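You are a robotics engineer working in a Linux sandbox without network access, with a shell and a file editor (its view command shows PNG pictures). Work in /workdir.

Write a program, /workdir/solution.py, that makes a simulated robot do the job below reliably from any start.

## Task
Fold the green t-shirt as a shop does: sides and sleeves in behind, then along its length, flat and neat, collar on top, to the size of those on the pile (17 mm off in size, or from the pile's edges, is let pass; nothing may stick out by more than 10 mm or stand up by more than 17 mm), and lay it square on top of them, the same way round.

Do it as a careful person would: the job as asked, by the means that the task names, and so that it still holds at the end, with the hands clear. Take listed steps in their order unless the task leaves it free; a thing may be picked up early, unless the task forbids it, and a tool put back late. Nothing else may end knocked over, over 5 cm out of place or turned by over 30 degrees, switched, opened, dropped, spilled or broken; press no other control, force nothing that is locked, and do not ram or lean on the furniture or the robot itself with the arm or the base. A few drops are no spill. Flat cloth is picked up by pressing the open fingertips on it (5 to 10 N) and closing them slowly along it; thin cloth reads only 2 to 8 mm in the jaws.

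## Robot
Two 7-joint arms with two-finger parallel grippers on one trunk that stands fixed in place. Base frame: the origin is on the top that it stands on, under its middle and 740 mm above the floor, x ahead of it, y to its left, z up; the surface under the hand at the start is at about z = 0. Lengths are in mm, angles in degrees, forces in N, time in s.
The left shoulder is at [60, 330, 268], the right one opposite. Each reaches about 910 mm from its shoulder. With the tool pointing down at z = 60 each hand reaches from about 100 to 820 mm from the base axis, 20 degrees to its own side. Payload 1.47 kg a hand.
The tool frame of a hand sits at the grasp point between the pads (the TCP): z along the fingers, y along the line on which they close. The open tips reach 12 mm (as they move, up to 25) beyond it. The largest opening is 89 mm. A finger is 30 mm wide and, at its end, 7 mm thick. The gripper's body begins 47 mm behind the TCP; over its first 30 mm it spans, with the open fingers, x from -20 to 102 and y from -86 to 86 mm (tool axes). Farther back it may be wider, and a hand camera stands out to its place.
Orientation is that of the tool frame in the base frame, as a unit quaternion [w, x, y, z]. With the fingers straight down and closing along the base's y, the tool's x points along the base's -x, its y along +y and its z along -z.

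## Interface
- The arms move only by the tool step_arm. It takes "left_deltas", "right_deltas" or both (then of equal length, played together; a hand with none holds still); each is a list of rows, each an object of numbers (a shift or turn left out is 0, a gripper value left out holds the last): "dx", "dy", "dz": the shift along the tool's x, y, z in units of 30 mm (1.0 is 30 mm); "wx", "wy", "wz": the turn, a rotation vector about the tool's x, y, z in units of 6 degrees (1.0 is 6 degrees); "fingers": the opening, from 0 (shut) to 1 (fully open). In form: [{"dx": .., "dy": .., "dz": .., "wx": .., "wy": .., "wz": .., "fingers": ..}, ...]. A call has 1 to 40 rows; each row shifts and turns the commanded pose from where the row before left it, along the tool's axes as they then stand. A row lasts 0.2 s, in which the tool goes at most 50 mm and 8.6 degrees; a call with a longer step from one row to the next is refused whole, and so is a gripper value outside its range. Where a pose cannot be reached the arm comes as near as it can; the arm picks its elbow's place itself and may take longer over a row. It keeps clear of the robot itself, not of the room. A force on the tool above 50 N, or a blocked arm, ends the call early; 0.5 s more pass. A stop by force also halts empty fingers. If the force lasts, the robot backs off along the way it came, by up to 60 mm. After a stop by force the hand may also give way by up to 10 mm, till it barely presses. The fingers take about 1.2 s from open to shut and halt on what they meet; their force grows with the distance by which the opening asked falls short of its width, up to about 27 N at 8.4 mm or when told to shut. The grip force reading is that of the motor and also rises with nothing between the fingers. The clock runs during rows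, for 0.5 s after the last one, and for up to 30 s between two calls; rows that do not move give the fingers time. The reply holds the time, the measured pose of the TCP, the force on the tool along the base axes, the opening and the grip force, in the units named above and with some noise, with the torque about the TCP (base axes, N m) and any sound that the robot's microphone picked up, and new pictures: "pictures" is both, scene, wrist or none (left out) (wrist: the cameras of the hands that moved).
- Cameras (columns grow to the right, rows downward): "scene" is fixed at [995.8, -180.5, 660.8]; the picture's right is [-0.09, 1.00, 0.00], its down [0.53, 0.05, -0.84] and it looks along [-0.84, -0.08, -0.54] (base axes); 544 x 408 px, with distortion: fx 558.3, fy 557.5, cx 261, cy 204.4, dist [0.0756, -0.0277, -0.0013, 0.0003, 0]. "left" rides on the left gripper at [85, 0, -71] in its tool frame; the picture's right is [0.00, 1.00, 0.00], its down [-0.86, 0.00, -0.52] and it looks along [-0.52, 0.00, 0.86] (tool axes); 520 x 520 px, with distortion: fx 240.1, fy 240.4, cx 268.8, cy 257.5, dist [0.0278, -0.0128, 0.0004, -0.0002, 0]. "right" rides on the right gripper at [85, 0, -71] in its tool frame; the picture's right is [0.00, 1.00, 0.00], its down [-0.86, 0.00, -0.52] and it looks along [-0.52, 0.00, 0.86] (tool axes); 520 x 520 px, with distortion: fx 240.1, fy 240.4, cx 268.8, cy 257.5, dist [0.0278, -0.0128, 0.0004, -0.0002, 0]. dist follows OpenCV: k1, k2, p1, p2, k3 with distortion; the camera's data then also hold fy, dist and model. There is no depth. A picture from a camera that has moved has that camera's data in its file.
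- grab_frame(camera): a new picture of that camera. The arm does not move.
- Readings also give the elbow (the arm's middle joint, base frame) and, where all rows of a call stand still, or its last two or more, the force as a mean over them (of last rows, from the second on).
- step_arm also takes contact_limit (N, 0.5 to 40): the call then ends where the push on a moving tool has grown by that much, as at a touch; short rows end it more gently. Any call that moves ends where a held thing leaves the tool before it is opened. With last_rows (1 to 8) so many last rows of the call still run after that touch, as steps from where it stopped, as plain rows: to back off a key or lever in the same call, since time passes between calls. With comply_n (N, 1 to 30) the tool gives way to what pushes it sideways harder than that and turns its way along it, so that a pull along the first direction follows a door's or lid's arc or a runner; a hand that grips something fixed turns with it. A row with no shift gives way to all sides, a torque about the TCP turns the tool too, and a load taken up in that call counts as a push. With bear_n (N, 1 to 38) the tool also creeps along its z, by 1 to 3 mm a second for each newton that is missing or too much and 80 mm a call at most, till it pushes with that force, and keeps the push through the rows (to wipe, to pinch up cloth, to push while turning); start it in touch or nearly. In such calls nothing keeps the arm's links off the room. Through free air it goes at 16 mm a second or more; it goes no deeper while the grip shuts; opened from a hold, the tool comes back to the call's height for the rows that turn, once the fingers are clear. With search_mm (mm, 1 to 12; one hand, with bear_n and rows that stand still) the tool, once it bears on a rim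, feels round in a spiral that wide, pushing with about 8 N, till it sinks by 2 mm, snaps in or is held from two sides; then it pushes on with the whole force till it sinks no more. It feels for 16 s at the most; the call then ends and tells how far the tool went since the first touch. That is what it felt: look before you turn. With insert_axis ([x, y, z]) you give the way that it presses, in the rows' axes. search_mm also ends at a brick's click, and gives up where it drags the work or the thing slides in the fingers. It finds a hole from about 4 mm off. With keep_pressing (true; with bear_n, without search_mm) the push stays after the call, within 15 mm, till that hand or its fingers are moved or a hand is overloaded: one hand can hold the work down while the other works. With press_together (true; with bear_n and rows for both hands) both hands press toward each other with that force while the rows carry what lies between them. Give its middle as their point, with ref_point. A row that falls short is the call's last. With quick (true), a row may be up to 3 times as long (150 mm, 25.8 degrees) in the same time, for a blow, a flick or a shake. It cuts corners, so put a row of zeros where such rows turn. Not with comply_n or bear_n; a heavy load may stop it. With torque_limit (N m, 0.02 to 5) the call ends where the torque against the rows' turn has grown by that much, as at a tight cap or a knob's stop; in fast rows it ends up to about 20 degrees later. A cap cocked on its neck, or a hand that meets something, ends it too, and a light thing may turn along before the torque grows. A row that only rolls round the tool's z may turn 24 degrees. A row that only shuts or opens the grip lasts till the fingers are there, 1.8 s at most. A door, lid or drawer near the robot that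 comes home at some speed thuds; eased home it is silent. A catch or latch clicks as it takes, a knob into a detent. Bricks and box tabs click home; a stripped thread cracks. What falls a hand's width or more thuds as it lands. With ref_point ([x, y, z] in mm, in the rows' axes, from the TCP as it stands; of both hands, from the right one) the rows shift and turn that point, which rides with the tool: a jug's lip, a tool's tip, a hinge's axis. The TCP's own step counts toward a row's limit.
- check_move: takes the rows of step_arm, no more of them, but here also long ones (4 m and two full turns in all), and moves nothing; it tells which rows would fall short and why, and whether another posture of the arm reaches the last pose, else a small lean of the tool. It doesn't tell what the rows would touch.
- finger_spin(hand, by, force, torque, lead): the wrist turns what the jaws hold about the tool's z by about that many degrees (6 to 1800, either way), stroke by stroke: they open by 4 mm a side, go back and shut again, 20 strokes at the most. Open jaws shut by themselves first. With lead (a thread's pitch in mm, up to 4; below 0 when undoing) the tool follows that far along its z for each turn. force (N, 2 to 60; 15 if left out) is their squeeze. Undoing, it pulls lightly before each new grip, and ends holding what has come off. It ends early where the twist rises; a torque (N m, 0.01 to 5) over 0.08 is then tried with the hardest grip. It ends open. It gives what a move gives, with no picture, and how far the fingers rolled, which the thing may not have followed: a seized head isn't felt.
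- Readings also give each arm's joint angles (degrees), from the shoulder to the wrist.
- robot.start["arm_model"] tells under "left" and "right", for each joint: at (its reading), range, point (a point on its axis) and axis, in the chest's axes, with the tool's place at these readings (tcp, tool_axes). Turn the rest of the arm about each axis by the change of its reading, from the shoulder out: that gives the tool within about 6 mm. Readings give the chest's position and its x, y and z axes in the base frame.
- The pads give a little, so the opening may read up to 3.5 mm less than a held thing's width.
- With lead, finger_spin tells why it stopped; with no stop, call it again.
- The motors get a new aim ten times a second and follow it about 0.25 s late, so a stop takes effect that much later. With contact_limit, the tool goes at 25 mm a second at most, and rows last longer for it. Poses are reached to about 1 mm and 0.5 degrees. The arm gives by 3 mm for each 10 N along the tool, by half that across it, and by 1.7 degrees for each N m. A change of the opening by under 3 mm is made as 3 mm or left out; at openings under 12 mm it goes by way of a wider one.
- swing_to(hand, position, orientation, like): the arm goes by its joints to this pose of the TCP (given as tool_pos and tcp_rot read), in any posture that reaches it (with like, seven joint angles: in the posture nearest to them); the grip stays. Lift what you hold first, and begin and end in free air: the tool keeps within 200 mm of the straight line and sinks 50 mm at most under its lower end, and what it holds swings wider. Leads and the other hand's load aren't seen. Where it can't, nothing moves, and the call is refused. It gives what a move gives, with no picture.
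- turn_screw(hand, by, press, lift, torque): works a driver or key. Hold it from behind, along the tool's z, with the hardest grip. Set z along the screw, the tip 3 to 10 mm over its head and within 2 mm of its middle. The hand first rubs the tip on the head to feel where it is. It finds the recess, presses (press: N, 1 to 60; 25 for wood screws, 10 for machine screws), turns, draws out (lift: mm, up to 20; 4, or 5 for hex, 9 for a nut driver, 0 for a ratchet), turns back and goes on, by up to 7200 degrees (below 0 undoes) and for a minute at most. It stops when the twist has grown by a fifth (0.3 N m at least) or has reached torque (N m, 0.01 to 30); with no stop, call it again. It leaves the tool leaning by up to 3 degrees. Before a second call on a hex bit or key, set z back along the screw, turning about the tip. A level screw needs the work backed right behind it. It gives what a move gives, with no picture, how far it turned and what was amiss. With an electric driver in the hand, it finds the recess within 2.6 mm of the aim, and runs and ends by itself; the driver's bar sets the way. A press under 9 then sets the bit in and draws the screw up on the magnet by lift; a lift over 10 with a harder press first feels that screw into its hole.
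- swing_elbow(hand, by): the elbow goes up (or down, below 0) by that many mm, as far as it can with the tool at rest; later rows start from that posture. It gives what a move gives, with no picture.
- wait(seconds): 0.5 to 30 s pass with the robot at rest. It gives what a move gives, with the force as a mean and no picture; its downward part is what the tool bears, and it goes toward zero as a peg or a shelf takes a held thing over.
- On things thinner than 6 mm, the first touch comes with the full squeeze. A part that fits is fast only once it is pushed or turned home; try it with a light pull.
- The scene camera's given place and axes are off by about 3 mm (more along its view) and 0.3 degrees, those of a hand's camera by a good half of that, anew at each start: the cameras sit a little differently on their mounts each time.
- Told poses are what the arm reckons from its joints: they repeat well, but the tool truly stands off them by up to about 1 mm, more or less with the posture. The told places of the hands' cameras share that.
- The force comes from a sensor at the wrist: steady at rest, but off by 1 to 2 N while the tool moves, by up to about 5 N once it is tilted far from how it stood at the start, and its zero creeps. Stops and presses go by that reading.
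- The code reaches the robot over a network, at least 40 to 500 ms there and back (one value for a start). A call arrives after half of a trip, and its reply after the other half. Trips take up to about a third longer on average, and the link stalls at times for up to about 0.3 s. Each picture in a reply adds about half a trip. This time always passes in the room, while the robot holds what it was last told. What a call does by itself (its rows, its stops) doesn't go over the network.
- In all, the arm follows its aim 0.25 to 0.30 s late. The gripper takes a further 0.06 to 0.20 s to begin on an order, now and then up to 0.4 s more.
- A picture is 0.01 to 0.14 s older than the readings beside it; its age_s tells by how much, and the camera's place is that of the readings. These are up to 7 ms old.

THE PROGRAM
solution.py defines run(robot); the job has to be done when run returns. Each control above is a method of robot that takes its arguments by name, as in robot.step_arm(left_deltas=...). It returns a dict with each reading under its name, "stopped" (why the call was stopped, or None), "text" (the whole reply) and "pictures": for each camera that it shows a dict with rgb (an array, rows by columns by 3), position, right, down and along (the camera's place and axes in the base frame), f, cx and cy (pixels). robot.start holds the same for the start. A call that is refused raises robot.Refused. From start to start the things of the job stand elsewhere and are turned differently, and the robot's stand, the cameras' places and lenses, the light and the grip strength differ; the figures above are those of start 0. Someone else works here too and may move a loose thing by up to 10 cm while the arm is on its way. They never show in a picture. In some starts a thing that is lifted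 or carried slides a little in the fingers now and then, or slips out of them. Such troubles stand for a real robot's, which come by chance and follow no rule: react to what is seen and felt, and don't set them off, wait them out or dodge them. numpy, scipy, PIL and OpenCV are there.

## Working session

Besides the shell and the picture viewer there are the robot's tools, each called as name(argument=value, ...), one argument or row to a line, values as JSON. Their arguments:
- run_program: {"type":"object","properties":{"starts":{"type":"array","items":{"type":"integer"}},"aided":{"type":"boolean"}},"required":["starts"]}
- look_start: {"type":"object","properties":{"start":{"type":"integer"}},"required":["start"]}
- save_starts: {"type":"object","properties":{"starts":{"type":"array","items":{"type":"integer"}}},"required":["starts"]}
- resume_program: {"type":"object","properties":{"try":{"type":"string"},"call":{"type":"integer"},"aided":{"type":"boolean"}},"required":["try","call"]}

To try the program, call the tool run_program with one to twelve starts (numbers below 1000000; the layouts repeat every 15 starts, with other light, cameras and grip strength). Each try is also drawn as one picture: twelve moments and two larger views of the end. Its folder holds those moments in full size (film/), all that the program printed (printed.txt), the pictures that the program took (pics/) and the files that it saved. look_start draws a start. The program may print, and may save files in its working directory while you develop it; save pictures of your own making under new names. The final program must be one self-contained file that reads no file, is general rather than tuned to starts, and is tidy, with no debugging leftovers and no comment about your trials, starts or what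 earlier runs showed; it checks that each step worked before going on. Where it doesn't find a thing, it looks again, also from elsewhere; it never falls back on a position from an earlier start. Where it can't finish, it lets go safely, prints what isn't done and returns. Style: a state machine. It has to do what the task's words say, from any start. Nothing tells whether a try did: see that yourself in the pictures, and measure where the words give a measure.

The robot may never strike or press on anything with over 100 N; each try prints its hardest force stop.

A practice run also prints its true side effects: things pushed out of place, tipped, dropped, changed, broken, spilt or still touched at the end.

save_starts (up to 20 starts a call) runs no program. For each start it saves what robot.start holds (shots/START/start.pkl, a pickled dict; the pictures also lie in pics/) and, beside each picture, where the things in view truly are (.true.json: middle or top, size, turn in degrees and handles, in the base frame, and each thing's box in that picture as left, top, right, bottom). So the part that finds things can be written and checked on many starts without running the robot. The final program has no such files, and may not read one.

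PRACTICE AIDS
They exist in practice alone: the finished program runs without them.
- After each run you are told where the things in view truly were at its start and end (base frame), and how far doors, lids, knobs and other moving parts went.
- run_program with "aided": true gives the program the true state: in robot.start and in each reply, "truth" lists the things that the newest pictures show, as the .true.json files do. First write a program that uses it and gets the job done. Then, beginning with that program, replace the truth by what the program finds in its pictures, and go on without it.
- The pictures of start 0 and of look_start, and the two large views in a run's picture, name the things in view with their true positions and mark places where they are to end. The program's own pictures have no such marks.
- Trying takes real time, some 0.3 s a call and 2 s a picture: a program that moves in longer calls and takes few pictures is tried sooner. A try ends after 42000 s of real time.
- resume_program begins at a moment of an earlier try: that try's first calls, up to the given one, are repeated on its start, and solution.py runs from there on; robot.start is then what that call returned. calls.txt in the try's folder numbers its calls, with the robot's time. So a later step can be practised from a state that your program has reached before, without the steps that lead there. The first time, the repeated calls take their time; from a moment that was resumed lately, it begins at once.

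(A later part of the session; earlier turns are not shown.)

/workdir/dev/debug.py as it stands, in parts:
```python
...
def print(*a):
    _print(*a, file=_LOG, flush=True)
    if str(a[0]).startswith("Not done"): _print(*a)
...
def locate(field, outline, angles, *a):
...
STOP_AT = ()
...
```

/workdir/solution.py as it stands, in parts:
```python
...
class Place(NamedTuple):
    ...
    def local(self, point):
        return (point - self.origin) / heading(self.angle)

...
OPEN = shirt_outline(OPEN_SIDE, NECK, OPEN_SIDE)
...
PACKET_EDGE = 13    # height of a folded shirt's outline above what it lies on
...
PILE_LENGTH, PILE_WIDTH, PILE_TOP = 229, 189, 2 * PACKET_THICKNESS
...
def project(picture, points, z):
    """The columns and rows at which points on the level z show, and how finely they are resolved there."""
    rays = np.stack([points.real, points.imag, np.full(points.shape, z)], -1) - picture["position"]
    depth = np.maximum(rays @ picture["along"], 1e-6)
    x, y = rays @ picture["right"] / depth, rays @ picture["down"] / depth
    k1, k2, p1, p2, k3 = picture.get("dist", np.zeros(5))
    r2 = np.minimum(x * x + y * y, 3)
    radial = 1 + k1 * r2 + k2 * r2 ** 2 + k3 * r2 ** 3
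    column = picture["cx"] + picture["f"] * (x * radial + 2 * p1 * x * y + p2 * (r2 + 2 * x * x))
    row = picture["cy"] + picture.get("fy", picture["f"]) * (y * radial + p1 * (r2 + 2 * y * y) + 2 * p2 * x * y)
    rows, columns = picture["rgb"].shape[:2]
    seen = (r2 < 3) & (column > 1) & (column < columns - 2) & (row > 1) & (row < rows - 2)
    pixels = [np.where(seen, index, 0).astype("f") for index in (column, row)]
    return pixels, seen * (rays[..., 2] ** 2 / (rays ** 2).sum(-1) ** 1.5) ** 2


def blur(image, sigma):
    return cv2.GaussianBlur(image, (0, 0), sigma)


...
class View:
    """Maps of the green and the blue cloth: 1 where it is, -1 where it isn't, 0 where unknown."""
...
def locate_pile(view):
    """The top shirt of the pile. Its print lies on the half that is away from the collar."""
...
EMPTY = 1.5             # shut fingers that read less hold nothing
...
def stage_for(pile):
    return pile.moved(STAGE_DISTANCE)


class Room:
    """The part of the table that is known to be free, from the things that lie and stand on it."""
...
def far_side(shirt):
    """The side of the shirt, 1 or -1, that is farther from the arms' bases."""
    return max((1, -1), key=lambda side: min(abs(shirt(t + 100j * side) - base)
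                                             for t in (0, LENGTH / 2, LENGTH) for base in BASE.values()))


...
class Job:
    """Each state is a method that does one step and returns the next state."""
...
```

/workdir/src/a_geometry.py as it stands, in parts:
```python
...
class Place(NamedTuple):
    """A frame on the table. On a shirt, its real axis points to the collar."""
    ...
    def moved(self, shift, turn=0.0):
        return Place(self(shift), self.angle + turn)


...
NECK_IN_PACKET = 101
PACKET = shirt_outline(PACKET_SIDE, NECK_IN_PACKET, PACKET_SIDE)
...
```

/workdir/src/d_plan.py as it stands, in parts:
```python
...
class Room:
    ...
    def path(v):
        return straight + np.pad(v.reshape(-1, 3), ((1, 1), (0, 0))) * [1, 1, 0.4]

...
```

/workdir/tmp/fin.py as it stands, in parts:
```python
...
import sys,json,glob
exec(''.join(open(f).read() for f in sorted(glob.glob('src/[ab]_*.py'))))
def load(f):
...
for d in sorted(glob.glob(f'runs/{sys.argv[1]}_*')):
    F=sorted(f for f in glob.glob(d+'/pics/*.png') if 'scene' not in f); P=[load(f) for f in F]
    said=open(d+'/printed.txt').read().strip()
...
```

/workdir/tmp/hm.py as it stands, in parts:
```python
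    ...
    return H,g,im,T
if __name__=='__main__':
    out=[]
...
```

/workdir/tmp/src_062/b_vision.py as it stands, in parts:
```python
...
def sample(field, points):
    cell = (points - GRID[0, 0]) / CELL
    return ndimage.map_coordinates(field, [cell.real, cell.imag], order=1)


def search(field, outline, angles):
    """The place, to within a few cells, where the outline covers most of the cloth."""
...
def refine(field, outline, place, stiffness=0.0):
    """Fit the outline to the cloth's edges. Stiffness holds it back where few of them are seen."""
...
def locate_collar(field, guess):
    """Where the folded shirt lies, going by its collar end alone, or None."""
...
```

run_program(
  starts=[1005,1006,1007,1008,1009,1010,1011,1012,1013,1014,1017,1018],
)

```text
start 1005: the program ran to its end; ended at 226 s after 159 calls; force stops 0; side effects: none; picture: runs/066_start1005/film.png
truly, at the start (base frame, mm): green t-shirt middle [301.0, -170.0, 2.0], its own corners (two of the hem, then the upper outer ends) [[220.0, 103.0, 2.0], [16.0, -160.0, 2.0], [238.0, -440.0, 3.0], [546.0, -40.0, 3.0]], the middle of its top edge [462.0, -294.0, 2.0], 100% lying open; folded blue t-shirt middle [634.0, -519.0, 31.0], turned 125.0 degrees; folded yellow t-shirt middle [618.0, -514.0, 10.0], turned 123.0 degrees
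truly, at the end (base frame, mm): green t-shirt middle [644.0, -516.0, 52.0], its own corners (two of the hem, then the upper outer ends) [[578.0, -590.0, 56.0], [563.0, -566.0, 53.0], [644.0, -594.0, 55.0], [566.0, -497.0, 50.0]], the middle of its top edge [555.0, -579.0, 50.0], 27% lying open; folded blue t-shirt middle [635.0, -518.0, 31.0], turned 125.0 degrees; folded yellow t-shirt middle [618.0, -514.0, 10.0], turned 123.0 degrees

start 1006: the program ran to its end; ended at 426 s after 317 calls; force stops 0; side effects: none; picture: runs/066_start1006/film.png
truly, at the start (base frame, mm): green t-shirt middle [266.0, 61.0, 2.0], its own corners (two of the hem, then the upper outer ends) [[60.0, -136.0, 2.0], [387.0, -197.0, 2.0], [535.0, 127.0, 3.0], [39.0, 220.0, 3.0]], the middle of its top edge [303.0, 260.0, 2.0], 100% lying open
truly, at the end (base frame, mm): green t-shirt middle [62.0, 536.0, 52.0], its own corners (two of the hem, then the upper outer ends) [[142.0, 594.0, 51.0], [152.0, 566.0, 52.0], [75.0, 614.0, 51.0], [128.0, 502.0, 55.0]], the middle of its top edge [163.0, 573.0, 45.0], 27% lying open; folded blue t-shirt middle [64.0, 541.0, 31.0], turned -67.0 degrees; folded yellow t-shirt middle [77.0, 537.0, 10.0], turned -69.0 degrees

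start 1007: the program ran to its end; ended at 347 s after 232 calls; force stops 0; side effects: none; picture: runs/066_start1007/film.png
truly, at the start (base frame, mm): green t-shirt middle [276.0, 42.0, 2.0], its own corners (two of the hem, then the upper outer ends) [[36.0, -112.0, 2.0], [346.0, -235.0, 2.0], [553.0, 55.0, 3.0], [84.0, 241.0, 3.0]], the middle of its top edge [351.0, 230.0, 2.0], 100% lying open; folded blue t-shirt middle [177.0, 552.0, 31.0], turned -61.0 degrees; folded yellow t-shirt middle [189.0, 547.0, 10.0], turned -63.0 degrees
truly, at the end (base frame, mm): green t-shirt middle [170.0, 550.0, 53.0], its own corners (two of the hem, then the upper outer ends) [[236.0, 620.0, 52.0], [269.0, 589.0, 48.0], [159.0, 629.0, 52.0], [236.0, 505.0, 55.0]], the middle of its top edge [270.0, 599.0, 47.0], 26% lying open; folded blue t-shirt middle [177.0, 553.0, 31.0], turned -61.0 degrees; folded yellow t-shirt middle [189.0, 547.0, 10.0], turned -63.0 degrees

start 1008: the program ran to its end; ended at 276 s after 160 calls; force stops 0; side effects: none; picture: runs/066_start1008/film.png
truly, at the start (base frame, mm): green t-shirt middle [285.0, -150.0, 2.0], its own corners (two of the hem, then the upper outer ends) [[227.0, 130.0, 2.0], [2.0, -115.0, 2.0], [198.0, -413.0, 3.0], [540.0, -42.0, 3.0]], the middle of its top edge [434.0, -287.0, 2.0], 100% lying open; folded blue t-shirt middle [612.0, -398.0, 31.0], turned 129.0 degrees; folded yellow t-shirt middle [595.0, -395.0, 10.0], turned 126.0 degrees
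truly, at the end (base frame, mm): green t-shirt middle [620.0, -398.0, 53.0], its own corners (two of the hem, then the upper outer ends) [[554.0, -473.0, 51.0], [549.0, -459.0, 52.0], [629.0, -462.0, 55.0], [541.0, -390.0, 51.0]], the middle of its top edge [533.0, -468.0, 46.0], 27% lying open; folded blue t-shirt middle [614.0, -398.0, 31.0], turned 129.0 degrees; folded yellow t-shirt middle [596.0, -395.0, 10.0], turned 126.0 degrees

start 1009: the program ran to its end; ended at 334 s after 193 calls; force stops 0; side effects: none; picture: runs/066_start1009/film.png
truly, at the start (base frame, mm): green t-shirt middle [271.0, -152.0, 2.0], its own corners (two of the hem, then the upper outer ends) [[193.0, 122.0, 2.0], [-14.0, -138.0, 2.0], [203.0, -421.0, 3.0], [517.0, -26.0, 3.0]], the middle of its top edge [429.0, -279.0, 2.0], 100% lying open; folded blue t-shirt middle [689.0, -433.0, 31.0], turned 150.0 degrees; folded yellow t-shirt middle [680.0, -443.0, 10.0], turned 147.0 degrees
truly, at the end (base frame, mm): green t-shirt middle [695.0, -433.0, 52.0], its own corners (two of the hem, then the upper outer ends) [[675.0, -536.0, 48.0], [629.0, -506.0, 51.0], [727.0, -504.0, 56.0], [615.0, -451.0, 53.0]], the middle of its top edge [637.0, -529.0, 44.0], 27% lying open; folded blue t-shirt middle [690.0, -433.0, 31.0], turned 149.0 degrees; folded yellow t-shirt middle [680.0, -443.0, 10.0], turned 147.0 degrees

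start 1010: the program ran to its end; ended at 347 s after 195 calls; force stops 0; side effects: none; picture: runs/066_start1010/film.png
truly, at the start (base frame, mm): green t-shirt middle [308.0, 81.0, 2.0], its own corners (two of the hem, then the upper outer ends) [[149.0, -155.0, 2.0], [481.0, -145.0, 2.0], [556.0, 204.0, 3.0], [52.0, 188.0, 3.0]], the middle of its top edge [301.0, 284.0, 2.0], 100% lying open
truly, at the end (base frame, mm): green t-shirt middle [191.0, 508.0, 52.0], its own corners (two of the hem, then the upper outer ends) [[292.0, 578.0, 49.0], [292.0, 516.0, 53.0], [226.0, 567.0, 51.0], [254.0, 461.0, 55.0]], the middle of its top edge [299.0, 505.0, 56.0], 27% lying open; folded blue t-shirt middle [193.0, 514.0, 31.0], turned -84.0 degrees; folded yellow t-shirt middle [207.0, 508.0, 10.0], turned -88.0 degrees

start 1011: the program ran to its end; ended at 299 s after 209 calls; force stops 0; side effects: none; picture: runs/066_start1011/film.png
truly, at the start (base frame, mm): green t-shirt middle [265.0, 71.0, 2.0], its own corners (two of the hem, then the upper outer ends) [[100.0, -162.0, 2.0], [433.0, -159.0, 2.0], [516.0, 187.0, 3.0], [12.0, 184.0, 3.0]], the middle of its top edge [264.0, 274.0, 2.0], 100% lying open; folded blue t-shirt middle [235.0, 562.0, 31.0], turned -108.0 degrees; folded yellow t-shirt middle [241.0, 553.0, 10.0], turned -110.0 degrees
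truly, at the end (base frame, mm): green t-shirt middle [224.0, 566.0, 53.0], its own corners (two of the hem, then the upper outer ends) [[327.0, 557.0, 50.0], [322.0, 530.0, 54.0], [281.0, 623.0, 51.0], [240.0, 486.0, 54.0]], the middle of its top edge [329.0, 529.0, 57.0], 26% lying open; folded blue t-shirt middle [235.0, 563.0, 31.0], turned -108.0 degrees; folded yellow t-shirt middle [241.0, 553.0, 10.0], turned -110.0 degrees

start 1012: the program ran to its end; ended at 343 s after 201 calls; force stops 0; side effects: none; picture: runs/066_start1012/film.png
truly, at the start (base frame, mm): green t-shirt middle [270.0, 61.0, 2.0], its own corners (two of the hem, then the upper outer ends) [[62.0, -133.0, 2.0], [388.0, -199.0, 2.0], [540.0, 124.0, 3.0], [45.0, 223.0, 3.0]], the middle of its top edge [310.0, 260.0, 2.0], 100% lying open; folded blue t-shirt middle [162.0, 551.0, 31.0], turned -65.0 degrees; folded yellow t-shirt middle [174.0, 547.0, 10.0], turned -67.0 degrees
truly, at the end (base frame, mm): green t-shirt middle [155.0, 549.0, 53.0], its own corners (two of the hem, then the upper outer ends) [[234.0, 611.0, 52.0], [250.0, 574.0, 52.0], [170.0, 632.0, 51.0], [207.0, 518.0, 54.0]], the middle of its top edge [252.0, 603.0, 47.0], 27% lying open; folded yellow t-shirt middle [174.0, 547.0, 10.0], turned -67.0 degrees

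start 1013: the program ran to its end; ended at 289 s after 180 calls; force stops 0; side effects: none; picture: runs/066_start1013/film.png
truly, at the start (base frame, mm): green t-shirt middle [315.0, -214.0, 2.0], its own corners (two of the hem, then the upper outer ends) [[152.0, -449.0, 2.0], [485.0, -444.0, 3.0], [565.0, -96.0, 2.0], [61.0, -104.0, 3.0]], the middle of its top edge [312.0, -12.0, 2.0], 100% lying open; folded blue t-shirt middle [220.0, 115.0, 32.0], turned -119.0 degrees; folded yellow t-shirt middle [223.0, 108.0, 11.0], turned -122.0 degrees
truly, at the end (base frame, mm): green t-shirt middle [212.0, 118.0, 52.0], its own corners (two of the hem, then the upper outer ends) [[299.0, 88.0, 52.0], [295.0, 46.0, 46.0], [280.0, 153.0, 53.0], [225.0, 40.0, 55.0]], the middle of its top edge [304.0, 62.0, 46.0], 27% lying open; folded blue t-shirt middle [220.0, 115.0, 31.0], turned -119.0 degrees; folded yellow t-shirt middle [223.0, 108.0, 10.0], turned -122.0 degrees

start 1014: the program ran to its end; ended at 269 s after 190 calls; force stops 0; side effects: none; picture: runs/066_start1014/film.png
truly, at the start (base frame, mm): green t-shirt middle [297.0, 95.0, 2.0], its own corners (two of the hem, then the upper outer ends) [[194.0, -171.0, 2.0], [516.0, -87.0, 2.0], [511.0, 270.0, 3.0], [25.0, 139.0, 1.0]], the middle of its top edge [245.0, 291.0, 2.0], 100% lying open; folded blue t-shirt middle [215.0, 567.0, 31.0], turned -99.0 degrees; folded yellow t-shirt middle [223.0, 552.0, 10.0], turned -102.0 degrees
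truly, at the end (base frame, mm): green t-shirt middle [203.0, 575.0, 52.0], its own corners (two of the hem, then the upper outer ends) [[312.0, 609.0, 51.0], [303.0, 565.0, 52.0], [248.0, 643.0, 52.0], [222.0, 507.0, 55.0]], the middle of its top edge [312.0, 545.0, 55.0], 27% lying open; folded blue t-shirt middle [215.0, 568.0, 31.0], turned -99.0 degrees; folded yellow t-shirt middle [223.0, 552.0, 10.0], turned -102.0 degrees

start 1017: the program ran to its end; ended at 348 s after 204 calls; force stops 0; side effects: none; picture: runs/066_start1017/film.png
truly, at the start (base frame, mm): green t-shirt middle [282.0, -143.0, 2.0], its own corners (two of the hem, then the upper outer ends) [[223.0, 136.0, 2.0], [-1.0, -110.0, 2.0], [197.0, -406.0, 3.0], [536.0, -33.0, 3.0]], the middle of its top edge [432.0, -279.0, 2.0], 100% lying open; folded blue t-shirt middle [579.0, -417.0, 31.0], turned 122.0 degrees; folded yellow t-shirt middle [565.0, -414.0, 10.0], turned 119.0 degrees
truly, at the end (base frame, mm): green t-shirt middle [586.0, -409.0, 53.0], its own corners (two of the hem, then the upper outer ends) [[513.0, -477.0, 49.0], [488.0, -445.0, 49.0], [595.0, -489.0, 55.0], [517.0, -386.0, 51.0]], the middle of its top edge [489.0, -460.0, 46.0], 26% lying open; folded blue t-shirt middle [580.0, -417.0, 31.0], turned 122.0 degrees; folded yellow t-shirt middle [565.0, -414.0, 10.0], turned 119.0 degrees

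start 1018: the program ran to its end; ended at 271 s after 195 calls; force stops 0; side effects: none; picture: runs/066_start1018/film.png
truly, at the start (base frame, mm): green t-shirt middle [233.0, 21.0, 2.0], its own corners (two of the hem, then the upper outer ends) [[34.0, -184.0, 2.0], [364.0, -232.0, 2.0], [499.0, 98.0, 3.0], [0.0, 171.0, 3.0]], the middle of its top edge [263.0, 222.0, 2.0], 100% lying open; folded blue t-shirt middle [246.0, 481.0, 31.0], turned -92.0 degrees; folded yellow t-shirt middle [256.0, 470.0, 10.0], turned -95.0 degrees
truly, at the end (base frame, mm): green t-shirt middle [238.0, 480.0, 53.0], its own corners (two of the hem, then the upper outer ends) [[337.0, 493.0, 50.0], [334.0, 468.0, 52.0], [290.0, 535.0, 52.0], [281.0, 412.0, 56.0]], the middle of its top edge [348.0, 471.0, 46.0], 26% lying open; folded blue t-shirt middle [246.0, 482.0, 31.0], turned -93.0 degrees; folded yellow t-shirt middle [256.0, 470.0, 10.0], turned -95.0 degrees
```

```bash
cd /workdir; python3 tmp/fin.py $(ls runs | tail -1 | cut -c1-3)
```

```text
1005 size 229x189 (off +0,+0) beyond the edges: fold +2 collar -2 left +5 right -5 turn +2.2 top 28 median 21 pics 27 
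1006 size 224x185 (off -5,-4) beyond the edges: fold -5 collar -0 left -7 right +3 turn -0.6 top 28 median 18 pics 43 
1007 size 229x183 (off +0,-6) beyond the edges: fold -3 collar +3 left +0 right -6 turn +1.1 top 30 median 21 pics 32 
1008 size 228x181 (off -1,-8) beyond the edges: fold -2 collar +1 left +1 right -9 turn +0.0 top 26 median 18 pics 27 
1009 size 230x187 (off +1,-2) beyond the edges: fold -6 collar +6 left +5 right -7 turn -1.1 top 28 median 20 pics 32 
1010 size 225x196 (off -4,+7) beyond the edges: fold -6 collar +2 left +5 right +2 turn +1.4 top 30 median 18 pics 27 
1011 size 228x184 (off -1,-5) beyond the edges: fold +0 collar -2 left -3 right -2 turn +0.5 top 28 median 18 pics 32 
1012 size 226x187 (off -3,-2) beyond the edges: fold -1 collar -2 left -3 right +1 turn +0.0 top 30 median 21 pics 29 
1013 size 228x185 (off -1,-4) beyond the edges: fold +0 collar -2 left -6 right +2 turn +0.0 top 26 median 16 pics 28 
1014 size 228x190 (off -1,+1) beyond the edges: fold +2 collar -4 left +4 right -3 turn +0.5 top 27 median 18 pics 28 
1017 size 228x184 (off -1,-5) beyond the edges: fold +0 collar -1 left -7 right +2 turn +1.6 top 26 median 20 pics 33 
1018 size 226x183 (off -3,-6) beyond the edges: fold -2 collar -2 left -6 right +0 turn +0.0 top 30 median 18 pics 27 
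```

View /workdir/tmp/a.png

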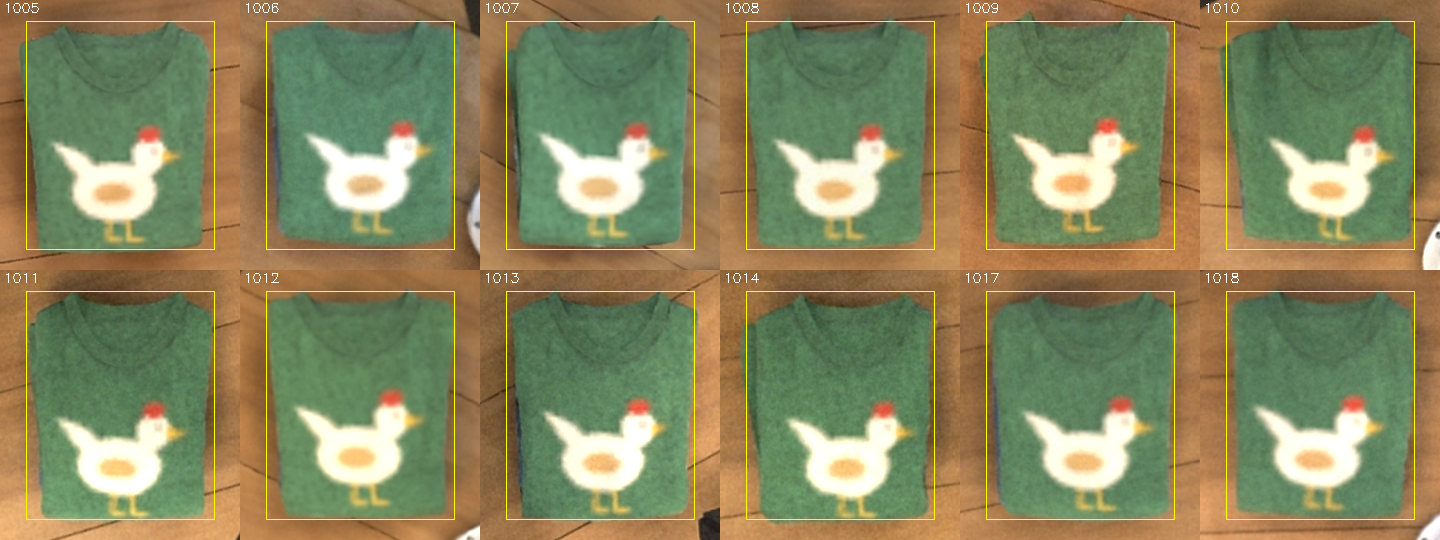

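```bash
cd /workdir && cmp solution.py tmp/final_1.py && cat > tmp/zoom.py <<'E'
"""zoom.py RUN starts...: the end view, 2.4 px a mm, with a 10 mm ruler"""
import sys,json,glob
exec(''.join(open(f).read() for f in sorted(glob.glob('src/[ab]_*.py'))))
def load(f):
    p={k:(np.array(v) if isinstance(v,list) else v) for k,v in json.load(open(f[:-3]+'json')).items()}; p['rgb']=cv2.imread(f)[...,::-1]; return p
out=[]; k=2
for n in sys.argv[2:]:
    d=glob.glob(f'runs/{sys.argv[1]}_start{n}')[0]
    P=[load(f) for f in sorted(glob.glob(d+'/pics/*.png')) if 'scene' not in f]
    for p in P[-5::-1]:
        if p['along'][2]>-.97: continue
        pile=locate_pile(View([p],PILE_TOP-6))
        if pile and abs(pile.origin-complex(*p['position'][:2]))<130: break
    L=np.arange(130,-130,-1/k)[:,None]+1j*np.arange(115,-115,-1/k)
    p=min(P[-3:],key=lambda p:abs(pile.local(complex(*p['position'][:2])).imag-85))
    print(n,'camera at',np.round(pile.local(complex(*p['position'][:2]))))
    im=cv2.remap(p['rgb'].astype('f'),*project(p,pile(L),PILE_TOP+PACKET_EDGE)[0],cv2.INTER_CUBIC); im=blur(im,1.2)
    g=im[...,1]/np.median(im[100:200,150:300,1]); im=np.uint8(np.clip(im[...,::-1]/im[...,1:2]*(140*g**2)[...,None],0,255)).copy()
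    for y in range(-110,111,10): cv2.line(im,((115-y)*k,20),((115-y)*k,28 if y%50 else 34),(255,255,255))
    cv2.putText(im,n,(3,12),0,.45,(255,255,255)); out.append(im)
out+=[out[0]*0]*(len(out)%2)
cv2.imwrite('tmp/a.png',np.vstack([np.hstack(out[i:i+2]) for i in range(0,len(out),2)]))
E
python3 tmp/zoom.py 066 1007 1009 1010 1014; ls runs/066_start1010/film; grep -n grab_frame runs/066_start1006/calls.txt | awk '{printf "%s ", $0}' | cut -c1-300
```

```text
1007 camera at (-90+78j)
1009 camera at (8+68j)
1010 camera at (-11-28j)
1014 camera at (10+2j)
00_0s.png
01_20s.png
02_44s.png
03_65s.png
04_88s.png
05_104s.png
06_137s.png
07_161s.png
08_202s.png
09_239s.png
10_299s.png
11_347s.png
11:11 15.2 s grab_frame 21:21 29.7 s grab_frame 32:32 45.3 s grab_frame 33:33 45.4 s grab_frame 36:36 49.0 s grab_frame 37:37 49.1 s grab_frame 49:49 72.4 s grab_frame 50:50 72.5 s grab_frame 52:52 74.6 s grab_frame 53:53 74.8 s grab_frame 65:65 94.5 s grab_frame 66:66 94.7 s grab_frame 72:72 101.8 
```

View /workdir/tmp/a.png

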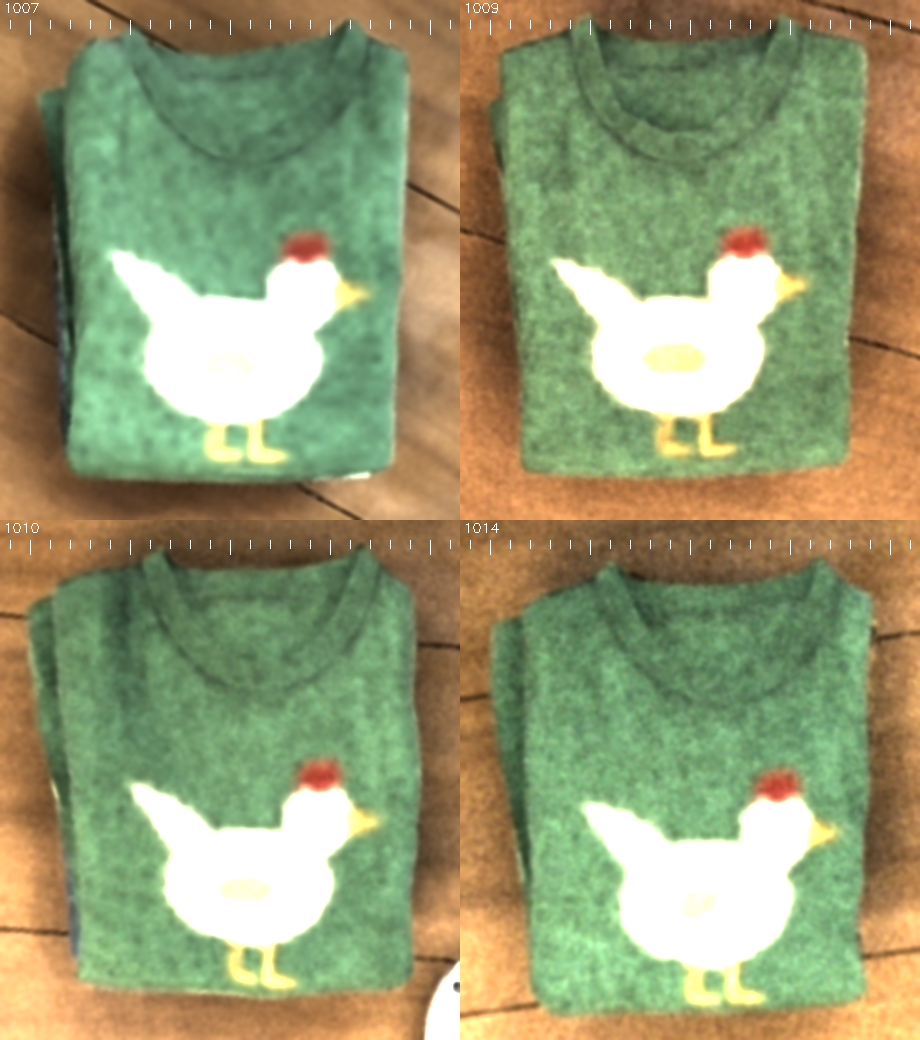

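```bash
cd /workdir && cat > tmp/skew.py <<'E'
import sys,re,glob,numpy as np
for run in sys.argv[1:]:
    R=[]
    for f in sorted(glob.glob(f'runs/{run}_*/log.txt')):
        s=open(f).read(); row=[]
        for tag,i in(('folded',0),('staged',-1),('laid',0),('end',-1)):
            l=re.findall(rf'PACK {tag}.* own (.*) top',s)
            if not l: break
            v=np.array(re.findall(r'\((-?\d+),(-?\d+)\)',l[i]),float); row+=[v[:2,1].mean(),v[4,1]]
        else:
            n=int(f.split('start')[1].split('/')[0]); row.append(float(re.findall(r'DRIFT (\S+)',s)[-1])); R.append(row)
            if len(sys.argv)<4: print(run,n,'AC'[n%15==8] if n%15 in(0,3,4,12,8) else 'B','hem/neck  F %3.0f/%3.0f  S %3.0f/%3.0f  L %3.0f/%3.0f  E %3.0f/%3.0f  drift %3.0f'%tuple(row))
    R=np.array(R); D=R[:,0:8:2]-R[:,1:8:2]; print(run,'hem-neck mean',D.mean(0).round(),'sd',D.std(0).round(),'drift',R[:,8].mean().round())
E
python3 tmp/skew.py 055 057 060 ; python3 tmp/skew.py 061 065; ls tmp/*.py dev/*.py | tr '\n' ' '
```

```text
055 hem-neck mean [ 4.  5. 11.  9.] sd [8. 8. 8. 7.] drift -8.0
057 hem-neck mean [ 9. 11. 21. 19.] sd [ 6.  5. 12. 10.] drift -12.0
060 hem-neck mean [ 4.  6. 16. 15.] sd [ 7.  8. 11. 13.] drift -12.0
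061 317 B hem/neck  F  11/  3  S  16/  3  L  16/-10  E  16/-10  drift -20
061 320 B hem/neck  F  12/  2  S  16/  3  L   5/  1  E   6/  2  drift   2
061 321 B hem/neck  F  -0/  6  S   2/  4  L   0/  3  E   2/  4  drift   4
061 323 C hem/neck  F  -6/  8  S  -6/  7  L  -4/  5  E  -4/  5  drift  14
061 324 B hem/neck  F   8/  2  S  14/  5  L   8/  2  E   8/  0  drift  -6
061 325 B hem/neck  F  14/  6  S  13/  5  L   7/  5  E   8/  2  drift   9
061 327 A hem/neck  F  -9/ -1  S  -4/  2  L  10/  6  E  13/ 18  drift   6
061 328 B hem/neck  F   9/  7  S  14/  8  L   6/  1  E   6/ -1  drift  -2
061 329 B hem/neck  F   0/  8  S   1/  6  L   8/  6  E   8/  6  drift   6
061 330 A hem/neck  F  -2/ -1  S  -0/  0  L   2/  0  E   2/  3  drift   2
061 331 B hem/neck  F   8/ -1  S  11/  3  L   2/ -5  E   2/ -6  drift   3
061 334 A hem/neck  F  -7/ -1  S  -6/ -3  L   6/  5  E   6/  3  drift  10
061 hem-neck mean [-0.  2.  4.  4.] sd [8. 8. 8. 8.] drift 2.0
065 340 B hem/neck  F  17/ -1  S  23/  4  L -28/-15  E -10/-14  drift -21
065 341 B hem/neck  F  -2/ -1  S  -2/ -1  L   4/  0  E   5/  3  drift   2
065 342 A hem/neck  F   6/-11  S  10/-11  L  18/ -5  E  17/-17  drift -44
065 343 B hem/neck  F   9/  5  S  11/  6  L   8/  2  E  10/  6  drift  -2
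065 344 B hem/neck  F   4/ -1  S   6/ -0  L   1/ -1  E   2/ -0  drift   4
065 345 A hem/neck  F  -4/-15  S  -2/-15  L  17/ -9  E  14/ -9  drift -16
065 346 B hem/neck  F   9/ -7  S  18/  2  L   9/ -7  E  10/ -4  drift -10
065 347 B hem/neck  F  -4/  4  S  -3/  4  L  -9/ -4  E  -8/  0  drift  -2
065 348 A hem/neck  F   0/ -9  S  -1/-10  L   2/-13  E   2/-13  drift  -8
065 349 A hem/neck  F  -4/-14  S  -4/-17  L   6/-13  E   7/-10  drift -26
065 350 B hem/neck  F  16/  2  S  18/  2  L  21/ -5  E  22/ -5  drift -16
065 353 C hem/neck  F  11/  2  S  14/  5  L  12/  3  E  12/  5  drift  14
065 hem-neck mean [ 9. 10. 11. 12.] sd [ 7.  8. 12. 12.] drift -10.0
dev/build.py dev/debug.py dev/dry.py dev/e1.py dev/e10.py dev/e2.py dev/e3.py dev/e4.py dev/e5.py dev/e6.py dev/e7.py dev/e8.py dev/e9.py dev/kin0.py dev/lib0.py dev/lib1.py dev/lib2.py dev/mk.py dev/res.py dev/t2.py dev/truth.py dev/v0.py dev/v1.py dev/v10.py dev/v2.py dev/v3.py dev/v4.py dev/v5.py dev/v6.py dev/v7.py dev/v8.py dev/v9.py dev/v_force.py dev/vis0.py tmp/col.py tmp/dr.py tmp/dr2.py tmp/elb.py tmp/ext.py tmp/fin.py tmp/final_1.py tmp/gl.py tmp/gl2.py tmp/half.py tmp/hm.py tmp/hs.py tmp/mid.py tmp/mid2.py tmp/mid3.py tmp/mont.py tmp/pile.py tmp/pin.py tmp/ptest.py tmp/reg.py tmp/reg2.py tmp/reg3.py tmp/rel.py tmp/rep.py tmp/rl.py tmp/row.py tmp/seq.py tmp/shear.py tmp/sheet.py tmp/skew.py tmp/stat.py tmp/t.py tmp/t2.py tmp/tv.py tmp/vshow.py tmp/vshow2.py tmp/vtest.py tmp/wall.py tmp/wall2.py tmp/zoom.py 
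```

```bash
cd /workdir && cat > tmp/hist.py <<'E'
"""hist.py RUN starts...: the collar half of the folded shirt in each view from above"""
import sys,json,glob
exec(''.join(open(f).read() for f in sorted(glob.glob('src/[ab]_*.py'))))
def load(f):
    p={k:(np.array(v) if isinstance(v,list) else v) for k,v in json.load(open(f[:-3]+'json')).items()}; p['rgb']=cv2.imread(f)[...,::-1]; p['n']=f.split('/')[-1][:3]; return p
def views(d):
    pile=None
    for p in [load(f) for f in sorted(glob.glob(d+'/pics/*.png')) if 'scene' not in f][14:-3]:
        if p['along'][2]>-.97: continue
        c=complex(*p['position'][:2]); q=locate_pile(View([p],PILE_TOP-6))
        if q and abs(q.origin-c)<130: pile=q; continue
        if not pile: continue
        z=PACKET_EDGE+PILE_TOP*(abs(pile.origin-c)<150); g=View([p],z).green
        pl=refine(g,PACKET,search(g,PACKET,range(0,360,8)))
        half=np.arange(20,80,3)[:,None]+1j*np.arange(-50,51,3)
        a=max(pl.angle+np.arange(0,360,90),key=lambda a:np.sum(sample(g,Place(pl.origin,a)(half))-sample(g,Place(pl.origin,a)(-half))))
        yield p,(pile if z>30 else refine(g,PACKET,Place(pl.origin,a))),z
def show(p,pl,z,text,k=1.2):
    L=np.arange(125,-125,-1/k)[:,None]+1j*np.arange(115,-115,-1/k)
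    im=blur(cv2.remap(p['rgb'].astype('f'),*project(p,pl(L),z)[0],cv2.INTER_CUBIC),.8)
    g=im[...,1]/np.median(im[60:120,90:180,1]); im=np.uint8(np.clip(im[...,::-1]/im[...,1:2]*(140*g**2)[...,None],0,255)).copy()
    for y in range(-110,111,10): cv2.line(im,(int((115-y)*k),0),(int((115-y)*k),5 if y%50 else 10),(255,255,255))
    cv2.putText(im,text,(100,90),0,.45,(255,255,255)); return im
if __name__=='__main__':
    rows=[]
    for n in sys.argv[2:]:
        V=list(views(glob.glob(f'runs/{sys.argv[1]}_start{n}')[0])); low=[v for v in V if v[2]<30]; hi=[v for v in V if v[2]>30]
        rows.append(np.hstack([show(*v,f"{n} {v[0]['n']}") for v in (low[0],low[-1],hi[0],hi[1],hi[-1])]))
    cv2.imwrite('tmp/a.png',np.vstack(rows))
E
python3 tmp/hist.py 066 1007 1010 1014
```

```text
(no output)
```

View /workdir/tmp/a.png

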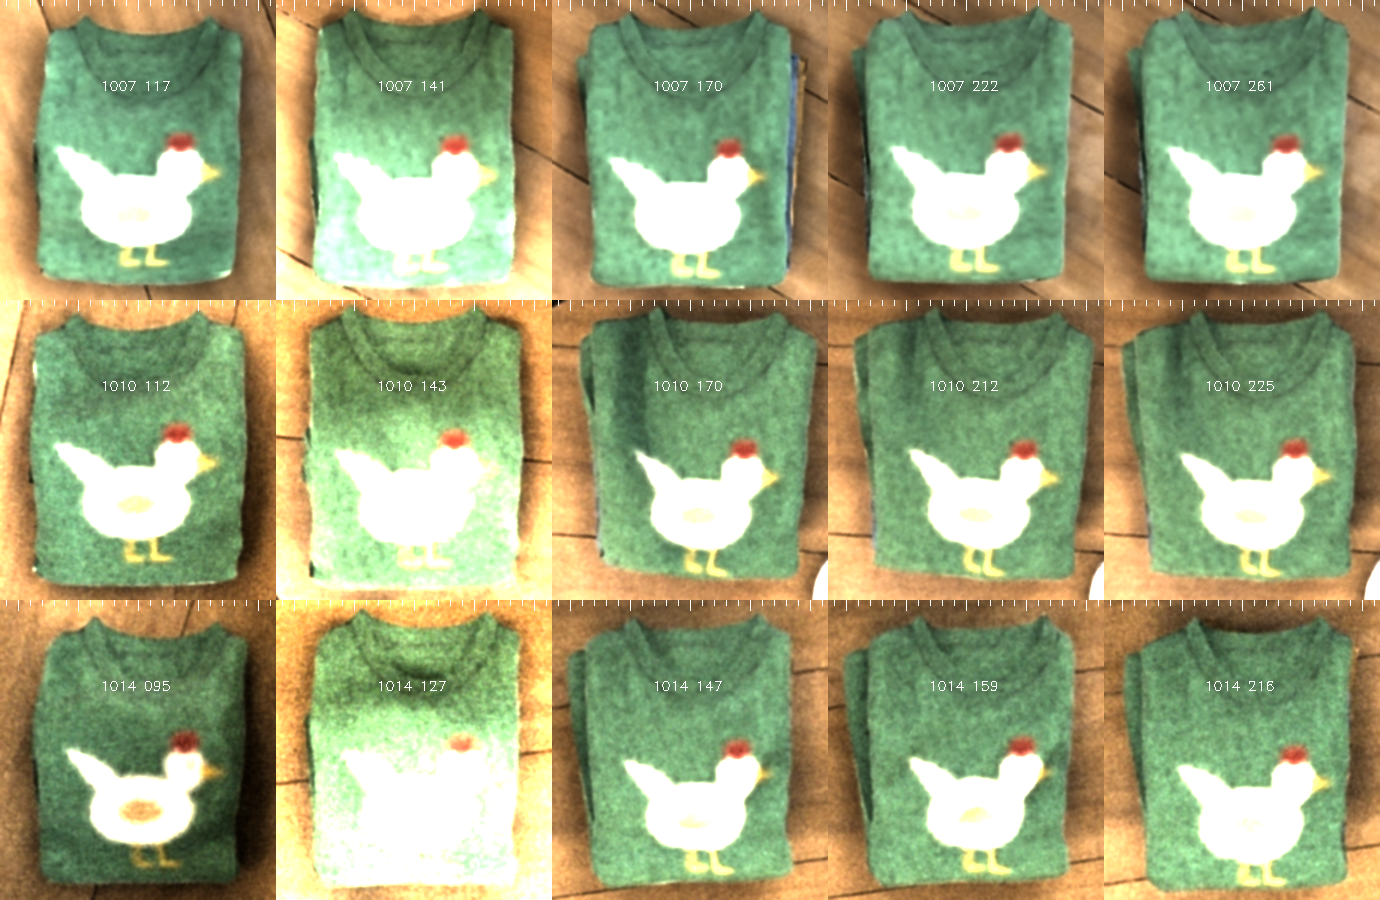

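```bash
cd /workdir && cat > tmp/skew.py <<'E'
import sys,re,glob,numpy as np
verbose='-v' in sys.argv
for run in [a for a in sys.argv[1:] if a!='-v']:
    R={}
    for f in sorted(glob.glob(f'runs/{run}_*/log.txt')):
        s=open(f).read(); row=[]
        for tag,i in(('FIT strip ok',-1),('PACK folded',0),('PACK staged',-1),('PACK laid',0),('PACK end',-1)):
            l=re.findall(rf'{tag}.* own (.*) top',s)
            v=np.array(re.findall(r'\((-?\d+),(-?\d+)\)',l[i]),float) if l else np.full((5,2),np.nan); row.append([v[0,1]-v[4,1],v[1,1]-v[4,1]])
        n=int(f.split('start')[1].split('/')[0]); t='AC'[n%15==8] if n%15 in(0,3,4,12,8) else 'B'; R.setdefault(t,[]).append(row)
        if verbose: print(n,t,'  '.join('%3.0f/%3.0f'%tuple(r) for r in row),'drift',*re.findall(r'DRIFT (\S+)',s),s.split('\n')[0][:70])
    for t,r in sorted(R.items()):
        if len(r)>1: print(run,t,len(r),'left/right corner - neck:',' | '.join('%s %3.0f/%3.0f ±%.0f/%.0f'%(k,*m,*d) for k,m,d in zip('sFSLE',np.nanmean(r,0),np.nanstd(r,0))))
E
python3 tmp/skew.py 055 057 060 061 065 2>/dev/null; grep -h -A3 "OVER patted" runs/06[015]*/log.txt | grep OVER | paste - - | sed 's/OVER//g' | awk '{$1=$1};1' | grep -E "patted.*[\[ ]([6-9]|1[0-9]).*end" | head -14
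```

```text
055 A 3 left/right corner - neck: s   6/ -4 ±2/6 | F  10/-12 ±0/0 | S   9/ -9 ±0/0 | L  27/ -5 ±0/0 | E  27/ -5 ±0/0
055 B 8 left/right corner - neck: s  15/  1 ±7/8 | F  16/ -6 ±8/11 | S  16/ -3 ±8/10 | L  33/ -9 ±9/10 | E  32/-12 ±9/9
057 A 8 left/right corner - neck: s   8/  1 ±7/5 | F  14/ -0 ±12/6 | S  15/  3 ±10/6 | L  49/  5 ±36/4 | E  36/  1 ±22/5
057 B 3 left/right corner - neck: s  21/ -1 ±4/8 | F  22/ -4 ±2/3 | S  23/ -1 ±3/4 | L  44/ -6 ±3/1 | E  45/ -6 ±5/3
060 A 7 left/right corner - neck: s   7/ -4 ±4/8 | F  17/ -6 ±5/8 | S  17/ -2 ±7/10 | L  44/  1 ±16/8 | E  43/  0 ±16/10
060 B 4 left/right corner - neck: s   4/ -2 ±4/7 | F  14/ -8 ±5/11 | S  15/ -6 ±5/10 | L  22/ -4 ±3/4 | E  18/ -8 ±6/6
061 A 3 left/right corner - neck: s   3/ -8 ±6/0 | F   2/-11 ±5/7 | S   3/ -9 ±5/5 | L  18/-14 ±1/3 | E  15/-17 ±5/2
061 B 8 left/right corner - neck: s   9/ -1 ±9/4 | F  15/ -8 ±9/8 | S  16/ -4 ±9/7 | L  22/-10 ±14/6 | E  24/ -9 ±13/6
065 A 4 left/right corner - neck: s  16/  6 ±7/4 | F  19/  4 ±6/4 | S  19/  9 ±7/4 | L  34/  8 ±9/3 | E  35/ 10 ±13/3
065 B 7 left/right corner - neck: s   7/ -3 ±8/6 | F  19/ -5 ±10/9 | S  18/ -3 ±11/9 | L  26/-16 ±15/24 | E  25/-13 ±16/14
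```

```bash
cd /workdir && cat > tmp/dr3.py <<'E'
import sys; sys.path.insert(0,'tmp'); from hist import *
out=[]
for d in sorted(glob.glob(f'runs/{sys.argv[1]}_*')):
    V=list(views(d)); low=[v for v in V if v[2]<30]; hi=[v for v in V if v[2]>30]; pile=hi[0][1]
    f=[f for f in sorted(glob.glob(d+'/pics/*.png')) if f.split('/')[-1][:3]<hi[0][0]['n']][-1]; p=load(f)
    c=locate_collar(View([p],5).green,pile.moved(162)); dr=pile.local(c(NECK_IN_PACKET)).imag if c else np.nan
    print(d[14:],f[-13:-4],'drift %.0f'%dr,'staged',low[-1][0]['n'],np.round(pile.local(low[-1][1].origin)),'cam',np.round(low[-1][1].local(complex(*low[-1][0]['position'][:2]))),len(low),len(hi))
    out.append(show(p,pile.moved(215),5,f'{d[14:]} {dr:.0f}',1.0))
cv2.imwrite('tmp/a.png',np.vstack([np.hstack(out[:6]),np.hstack(out[6:])]))
E
python3 tmp/dr3.py 066 2>/dev/null; cat dev/res.py; sed -n 100,128p runs/066_start1014/calls.txt | cut -c1-30 | tr '\n' '|'
```

```text
1005 122_right drift -9 staged 109 (266-0j) cam (-41+53j) 2 3
1006 /165_left drift -21 staged 153 (270-1j) cam (58+31j) 2 18
1007 /154_left drift -14 staged 141 (268-5j) cam (65+24j) 2 8
1008 125_right drift 8 staged 112 (266+5j) cam (-46+44j) 2 3
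1009 132_right drift 1 staged 119 (266+4j) cam (-27+56j) 2 8
1010 /156_left drift -26 staged 143 (272+3j) cam (59+22j) 2 3
1011 /134_left drift -16 staged 120 (265-0j) cam (56+41j) 2 8
1012 /148_left drift 0 staged 135 (265+2j) cam (66+15j) 2 4
1013 /144_left drift 0 staged 131 (264+4j) cam (68-21j) 2 3
1014 /139_left drift -23 staged 127 (266-5j) cam (58+37j) 2 4
1017 141_right drift -22 staged 127 (262-2j) cam (-46+46j) 2 9
1018 /144_left drift -1 staged 132 (267+2j) cam (65+18j) 2 3
"""res.py TRY STATE variantfile ['dict(...)']: build a solution that resumes TRY just before STATE; prints the call number"""
import sys,re,glob
tr,state,vf=sys.argv[1:4]; extra=sys.argv[4] if len(sys.argv)>4 else '{}'
L=open(f'runs/{tr}/log.txt').read().split('\n'); F={}
for l in L:
    m=re.match(r'\[(\d+)\|\d+\] (\w+)',l)
    if m and m[2]==(state if state!='END' else 'withdraw'): clock=float(m[1]); break
    m=re.match(r'  FIT (\w+) ok \((-?\d+),(-?\d+)\)@([-\d.]+)',l)
    if m: F[m[1]]=F['last' if m[1]!='pile' else 'pile']=(complex(int(m[2]),int(m[3])),float(m[4]))
F.setdefault('open',F['last'])
C=[l.split() for l in open(f'runs/{tr}/calls.txt') if l[0].isdigit()]
call=max(int(c[0]) for c in C if abs(float(c[1])-clock)<=0.55 and c[3]=='grab_frame') if state not in('stage','flatten','square') else max(int(c[0]) for c in C if abs(float(c[1])-clock)<=0.55)
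s=''.join(open(f).read() for f in sorted(glob.glob('src/?_*.py')))+open('dev/debug.py').read()+open(vf).read()
s+=f'''
_KEYS = {{}}
VARIANTS = [{extra}]
_F = {{k: Place(*v) for k, v in {F!r}.items()}}
_init = Job.__init__
def _resumed(self, robot):
    robot.start.setdefault("pictures", {{}})
    _init(self, robot); self.pile, self.shirt = _F["pile"], _F["last"]
    self.side = far_side(_F["open"]); self.room = Room(_F["open"], self.pile)
    self.hand = "left" if self.pile.origin.imag > -100 else "right"
    if "{state}" == "stage": self.shirt = self.shirt.moved(181)
    if "{state}" in ("flatten", "square"): self.shirt = self.pile
    _D["folded"] = "{state}" in ("lay", "square", "pat", "END")
    self.find_shirt = getattr(self, dict(lay="stage", flatten="square", END="finish").get("{state}", "{state}"))
Job.__init__ = _resumed
'''
open('solution.py','w').write(s); compile(s,'s','exec'); print('call',call)
100 152.2 s step_arm|101 153.7 s step_arm|102 154.6 s swing_elbow|103 154.7 s grab_frame|104 157.1 s step_arm|105 158.0 s swing_elbow|106 159.1 s step_arm|107 159.2 s grab_frame|108 160.1 s step_arm|109 161.2 s step_arm|110 163.0 s step_arm|111 166.2 s step_arm|112 167.3 s step_arm|113 171.1 s step_arm|114 171.2 s grab_frame|115 176.4 s step_arm|116 177.5 s swing_elbow|117 178.7 s step_arm|118 179.8 s step_arm|119 182.4 s step_arm|120 183.4 s swing_elbow|121 183.5 s grab_frame|122 184.8 s swing_elbow|123 187.2 s step_arm|124 188.1 s swing_elbow|125 189.6 s step_arm|126 191.4 s step_arm|127 192.8 s step_arm|128 193.8 s step_arm|
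```

```bash
cd /workdir && cat > dev/res2.py <<'E'
"""res2.py TRY 'dict(...)' [state]: resume an unaided try at the look before laying"""
import sys,os,pickle; sys.path.insert(0,'tmp'); from hist import *
tr=sys.argv[1]; d=f'runs/{tr}'; state=sys.argv[3] if len(sys.argv)>3 else 'stage'; c=f'tmp/res_{tr}.pkl'
if not os.path.exists(c):
    op=locate(View([load(f) for f in sorted(glob.glob(d+'/pics/000*.png'))],3).green,OPEN,range(0,360,8),.35,.3)
    pickle.dump((tuple(op),tuple([v for v in views(d) if v[2]>30][0][1])),open(c,'wb'))
op,pile=[(complex(o),float(a)) for o,a in pickle.load(open(c,'rb'))]
s=''.join(open(f).read() for f in sorted(glob.glob('src/?_*.py')))+open('dev/debug.py').read()+open('dev/vx.py').read()
s+=f'''
_KEYS = {{}}; STOP_AT = ("flatten",)
VARIANTS = [{sys.argv[2]}]
_init = Job.__init__
def _resumed(self, robot):
    robot.start.setdefault("pictures", {{}})
    _init(self, robot); self.pile = Place(*{pile!r}); op = Place(*{op!r}); self.shirt = stage_for(self.pile) if "{state}" == "stage" else self.pile
    self.side = far_side(op); self.room = Room(op, self.pile); self.hand = "left" if self.pile.origin.imag > -100 else "right"
    _D["folded"] = True; self.find_shirt = self.{state}
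Job.__init__ = _resumed
'''
open('solution.py','w').write(s); compile(s,'s','exec')
E
echo > dev/vx.py; cat > tmp/last.sh <<'E'
d=runs/$(ls runs | tail -1); echo $d $(head -1 $d/log.txt); grep -E "PACK|DRIFT|pinch|EMPTY|CRASH|Not" $d/log.txt | sed -E 's/\[1[0-9, ]*\] //; s/(own \([^)]*\)\([^)]*\))\([^)]*\)\([^)]*\)/\1/; s/ blue.*//' | cut -c1-140
E
python3 dev/res2.py 066_start1014 'dict(LAY_ASIDE=8j)'; grep grab runs/066_start1010/calls.txt | awk '{printf "%s ", $1}'
```

```text
13 24 25 27 28 40 41 43 44 56 57 63 64 85 88 107 115 119 126 138 176 188 191 193 195 
```

resume_program(
  try="066_start1014",
  call=103,
  aided=true,
)

```text
start 1014: the program ran to its end; ended at 222 s after 48 calls; force stops 0; side effects: none; picture: runs/067_start1014/film.png
truly, at the start (base frame, mm): green t-shirt middle [297.0, 95.0, 2.0], its own corners (two of the hem, then the upper outer ends) [[194.0, -171.0, 2.0], [516.0, -87.0, 2.0], [511.0, 270.0, 3.0], [25.0, 139.0, 1.0]], the middle of its top edge [245.0, 291.0, 2.0], 100% lying open; folded blue t-shirt middle [215.0, 567.0, 31.0], turned -99.0 degrees; folded yellow t-shirt middle [223.0, 552.0, 10.0], turned -102.0 degrees
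truly, at the end (base frame, mm): green t-shirt middle [205.0, 573.0, 53.0], its own corners (two of the hem, then the upper outer ends) [[310.0, 604.0, 52.0], [306.0, 566.0, 53.0], [248.0, 643.0, 53.0], [225.0, 507.0, 55.0]], the middle of its top edge [315.0, 551.0, 55.0], 26% lying open; folded blue t-shirt middle [215.0, 567.0, 31.0], turned -99.0 degrees; folded yellow t-shirt middle [223.0, 552.0, 10.0], turned -102.0 degrees
```

```bash
cd /workdir && sh tmp/last.sh
```

```text
runs/067_start1014 {'LAY_ASIDE': 8j}
  PACK staged 229x176 off (-2,-4)@1.2  own (3,31)(10,12) neck (102,-7) top 38
  pinch [(8.2, 8.0, 49, 50)]
  DRIFT -7.5 (253,-7)
  PACK laid 226x182 off (-1,0)@4.9  own (89,48)(90,11) neck (102,2) top 30
  PACK drawn 228x186 off (0,-0)@4.1  own (89,48)(91,10) neck (102,-4) top 29
```

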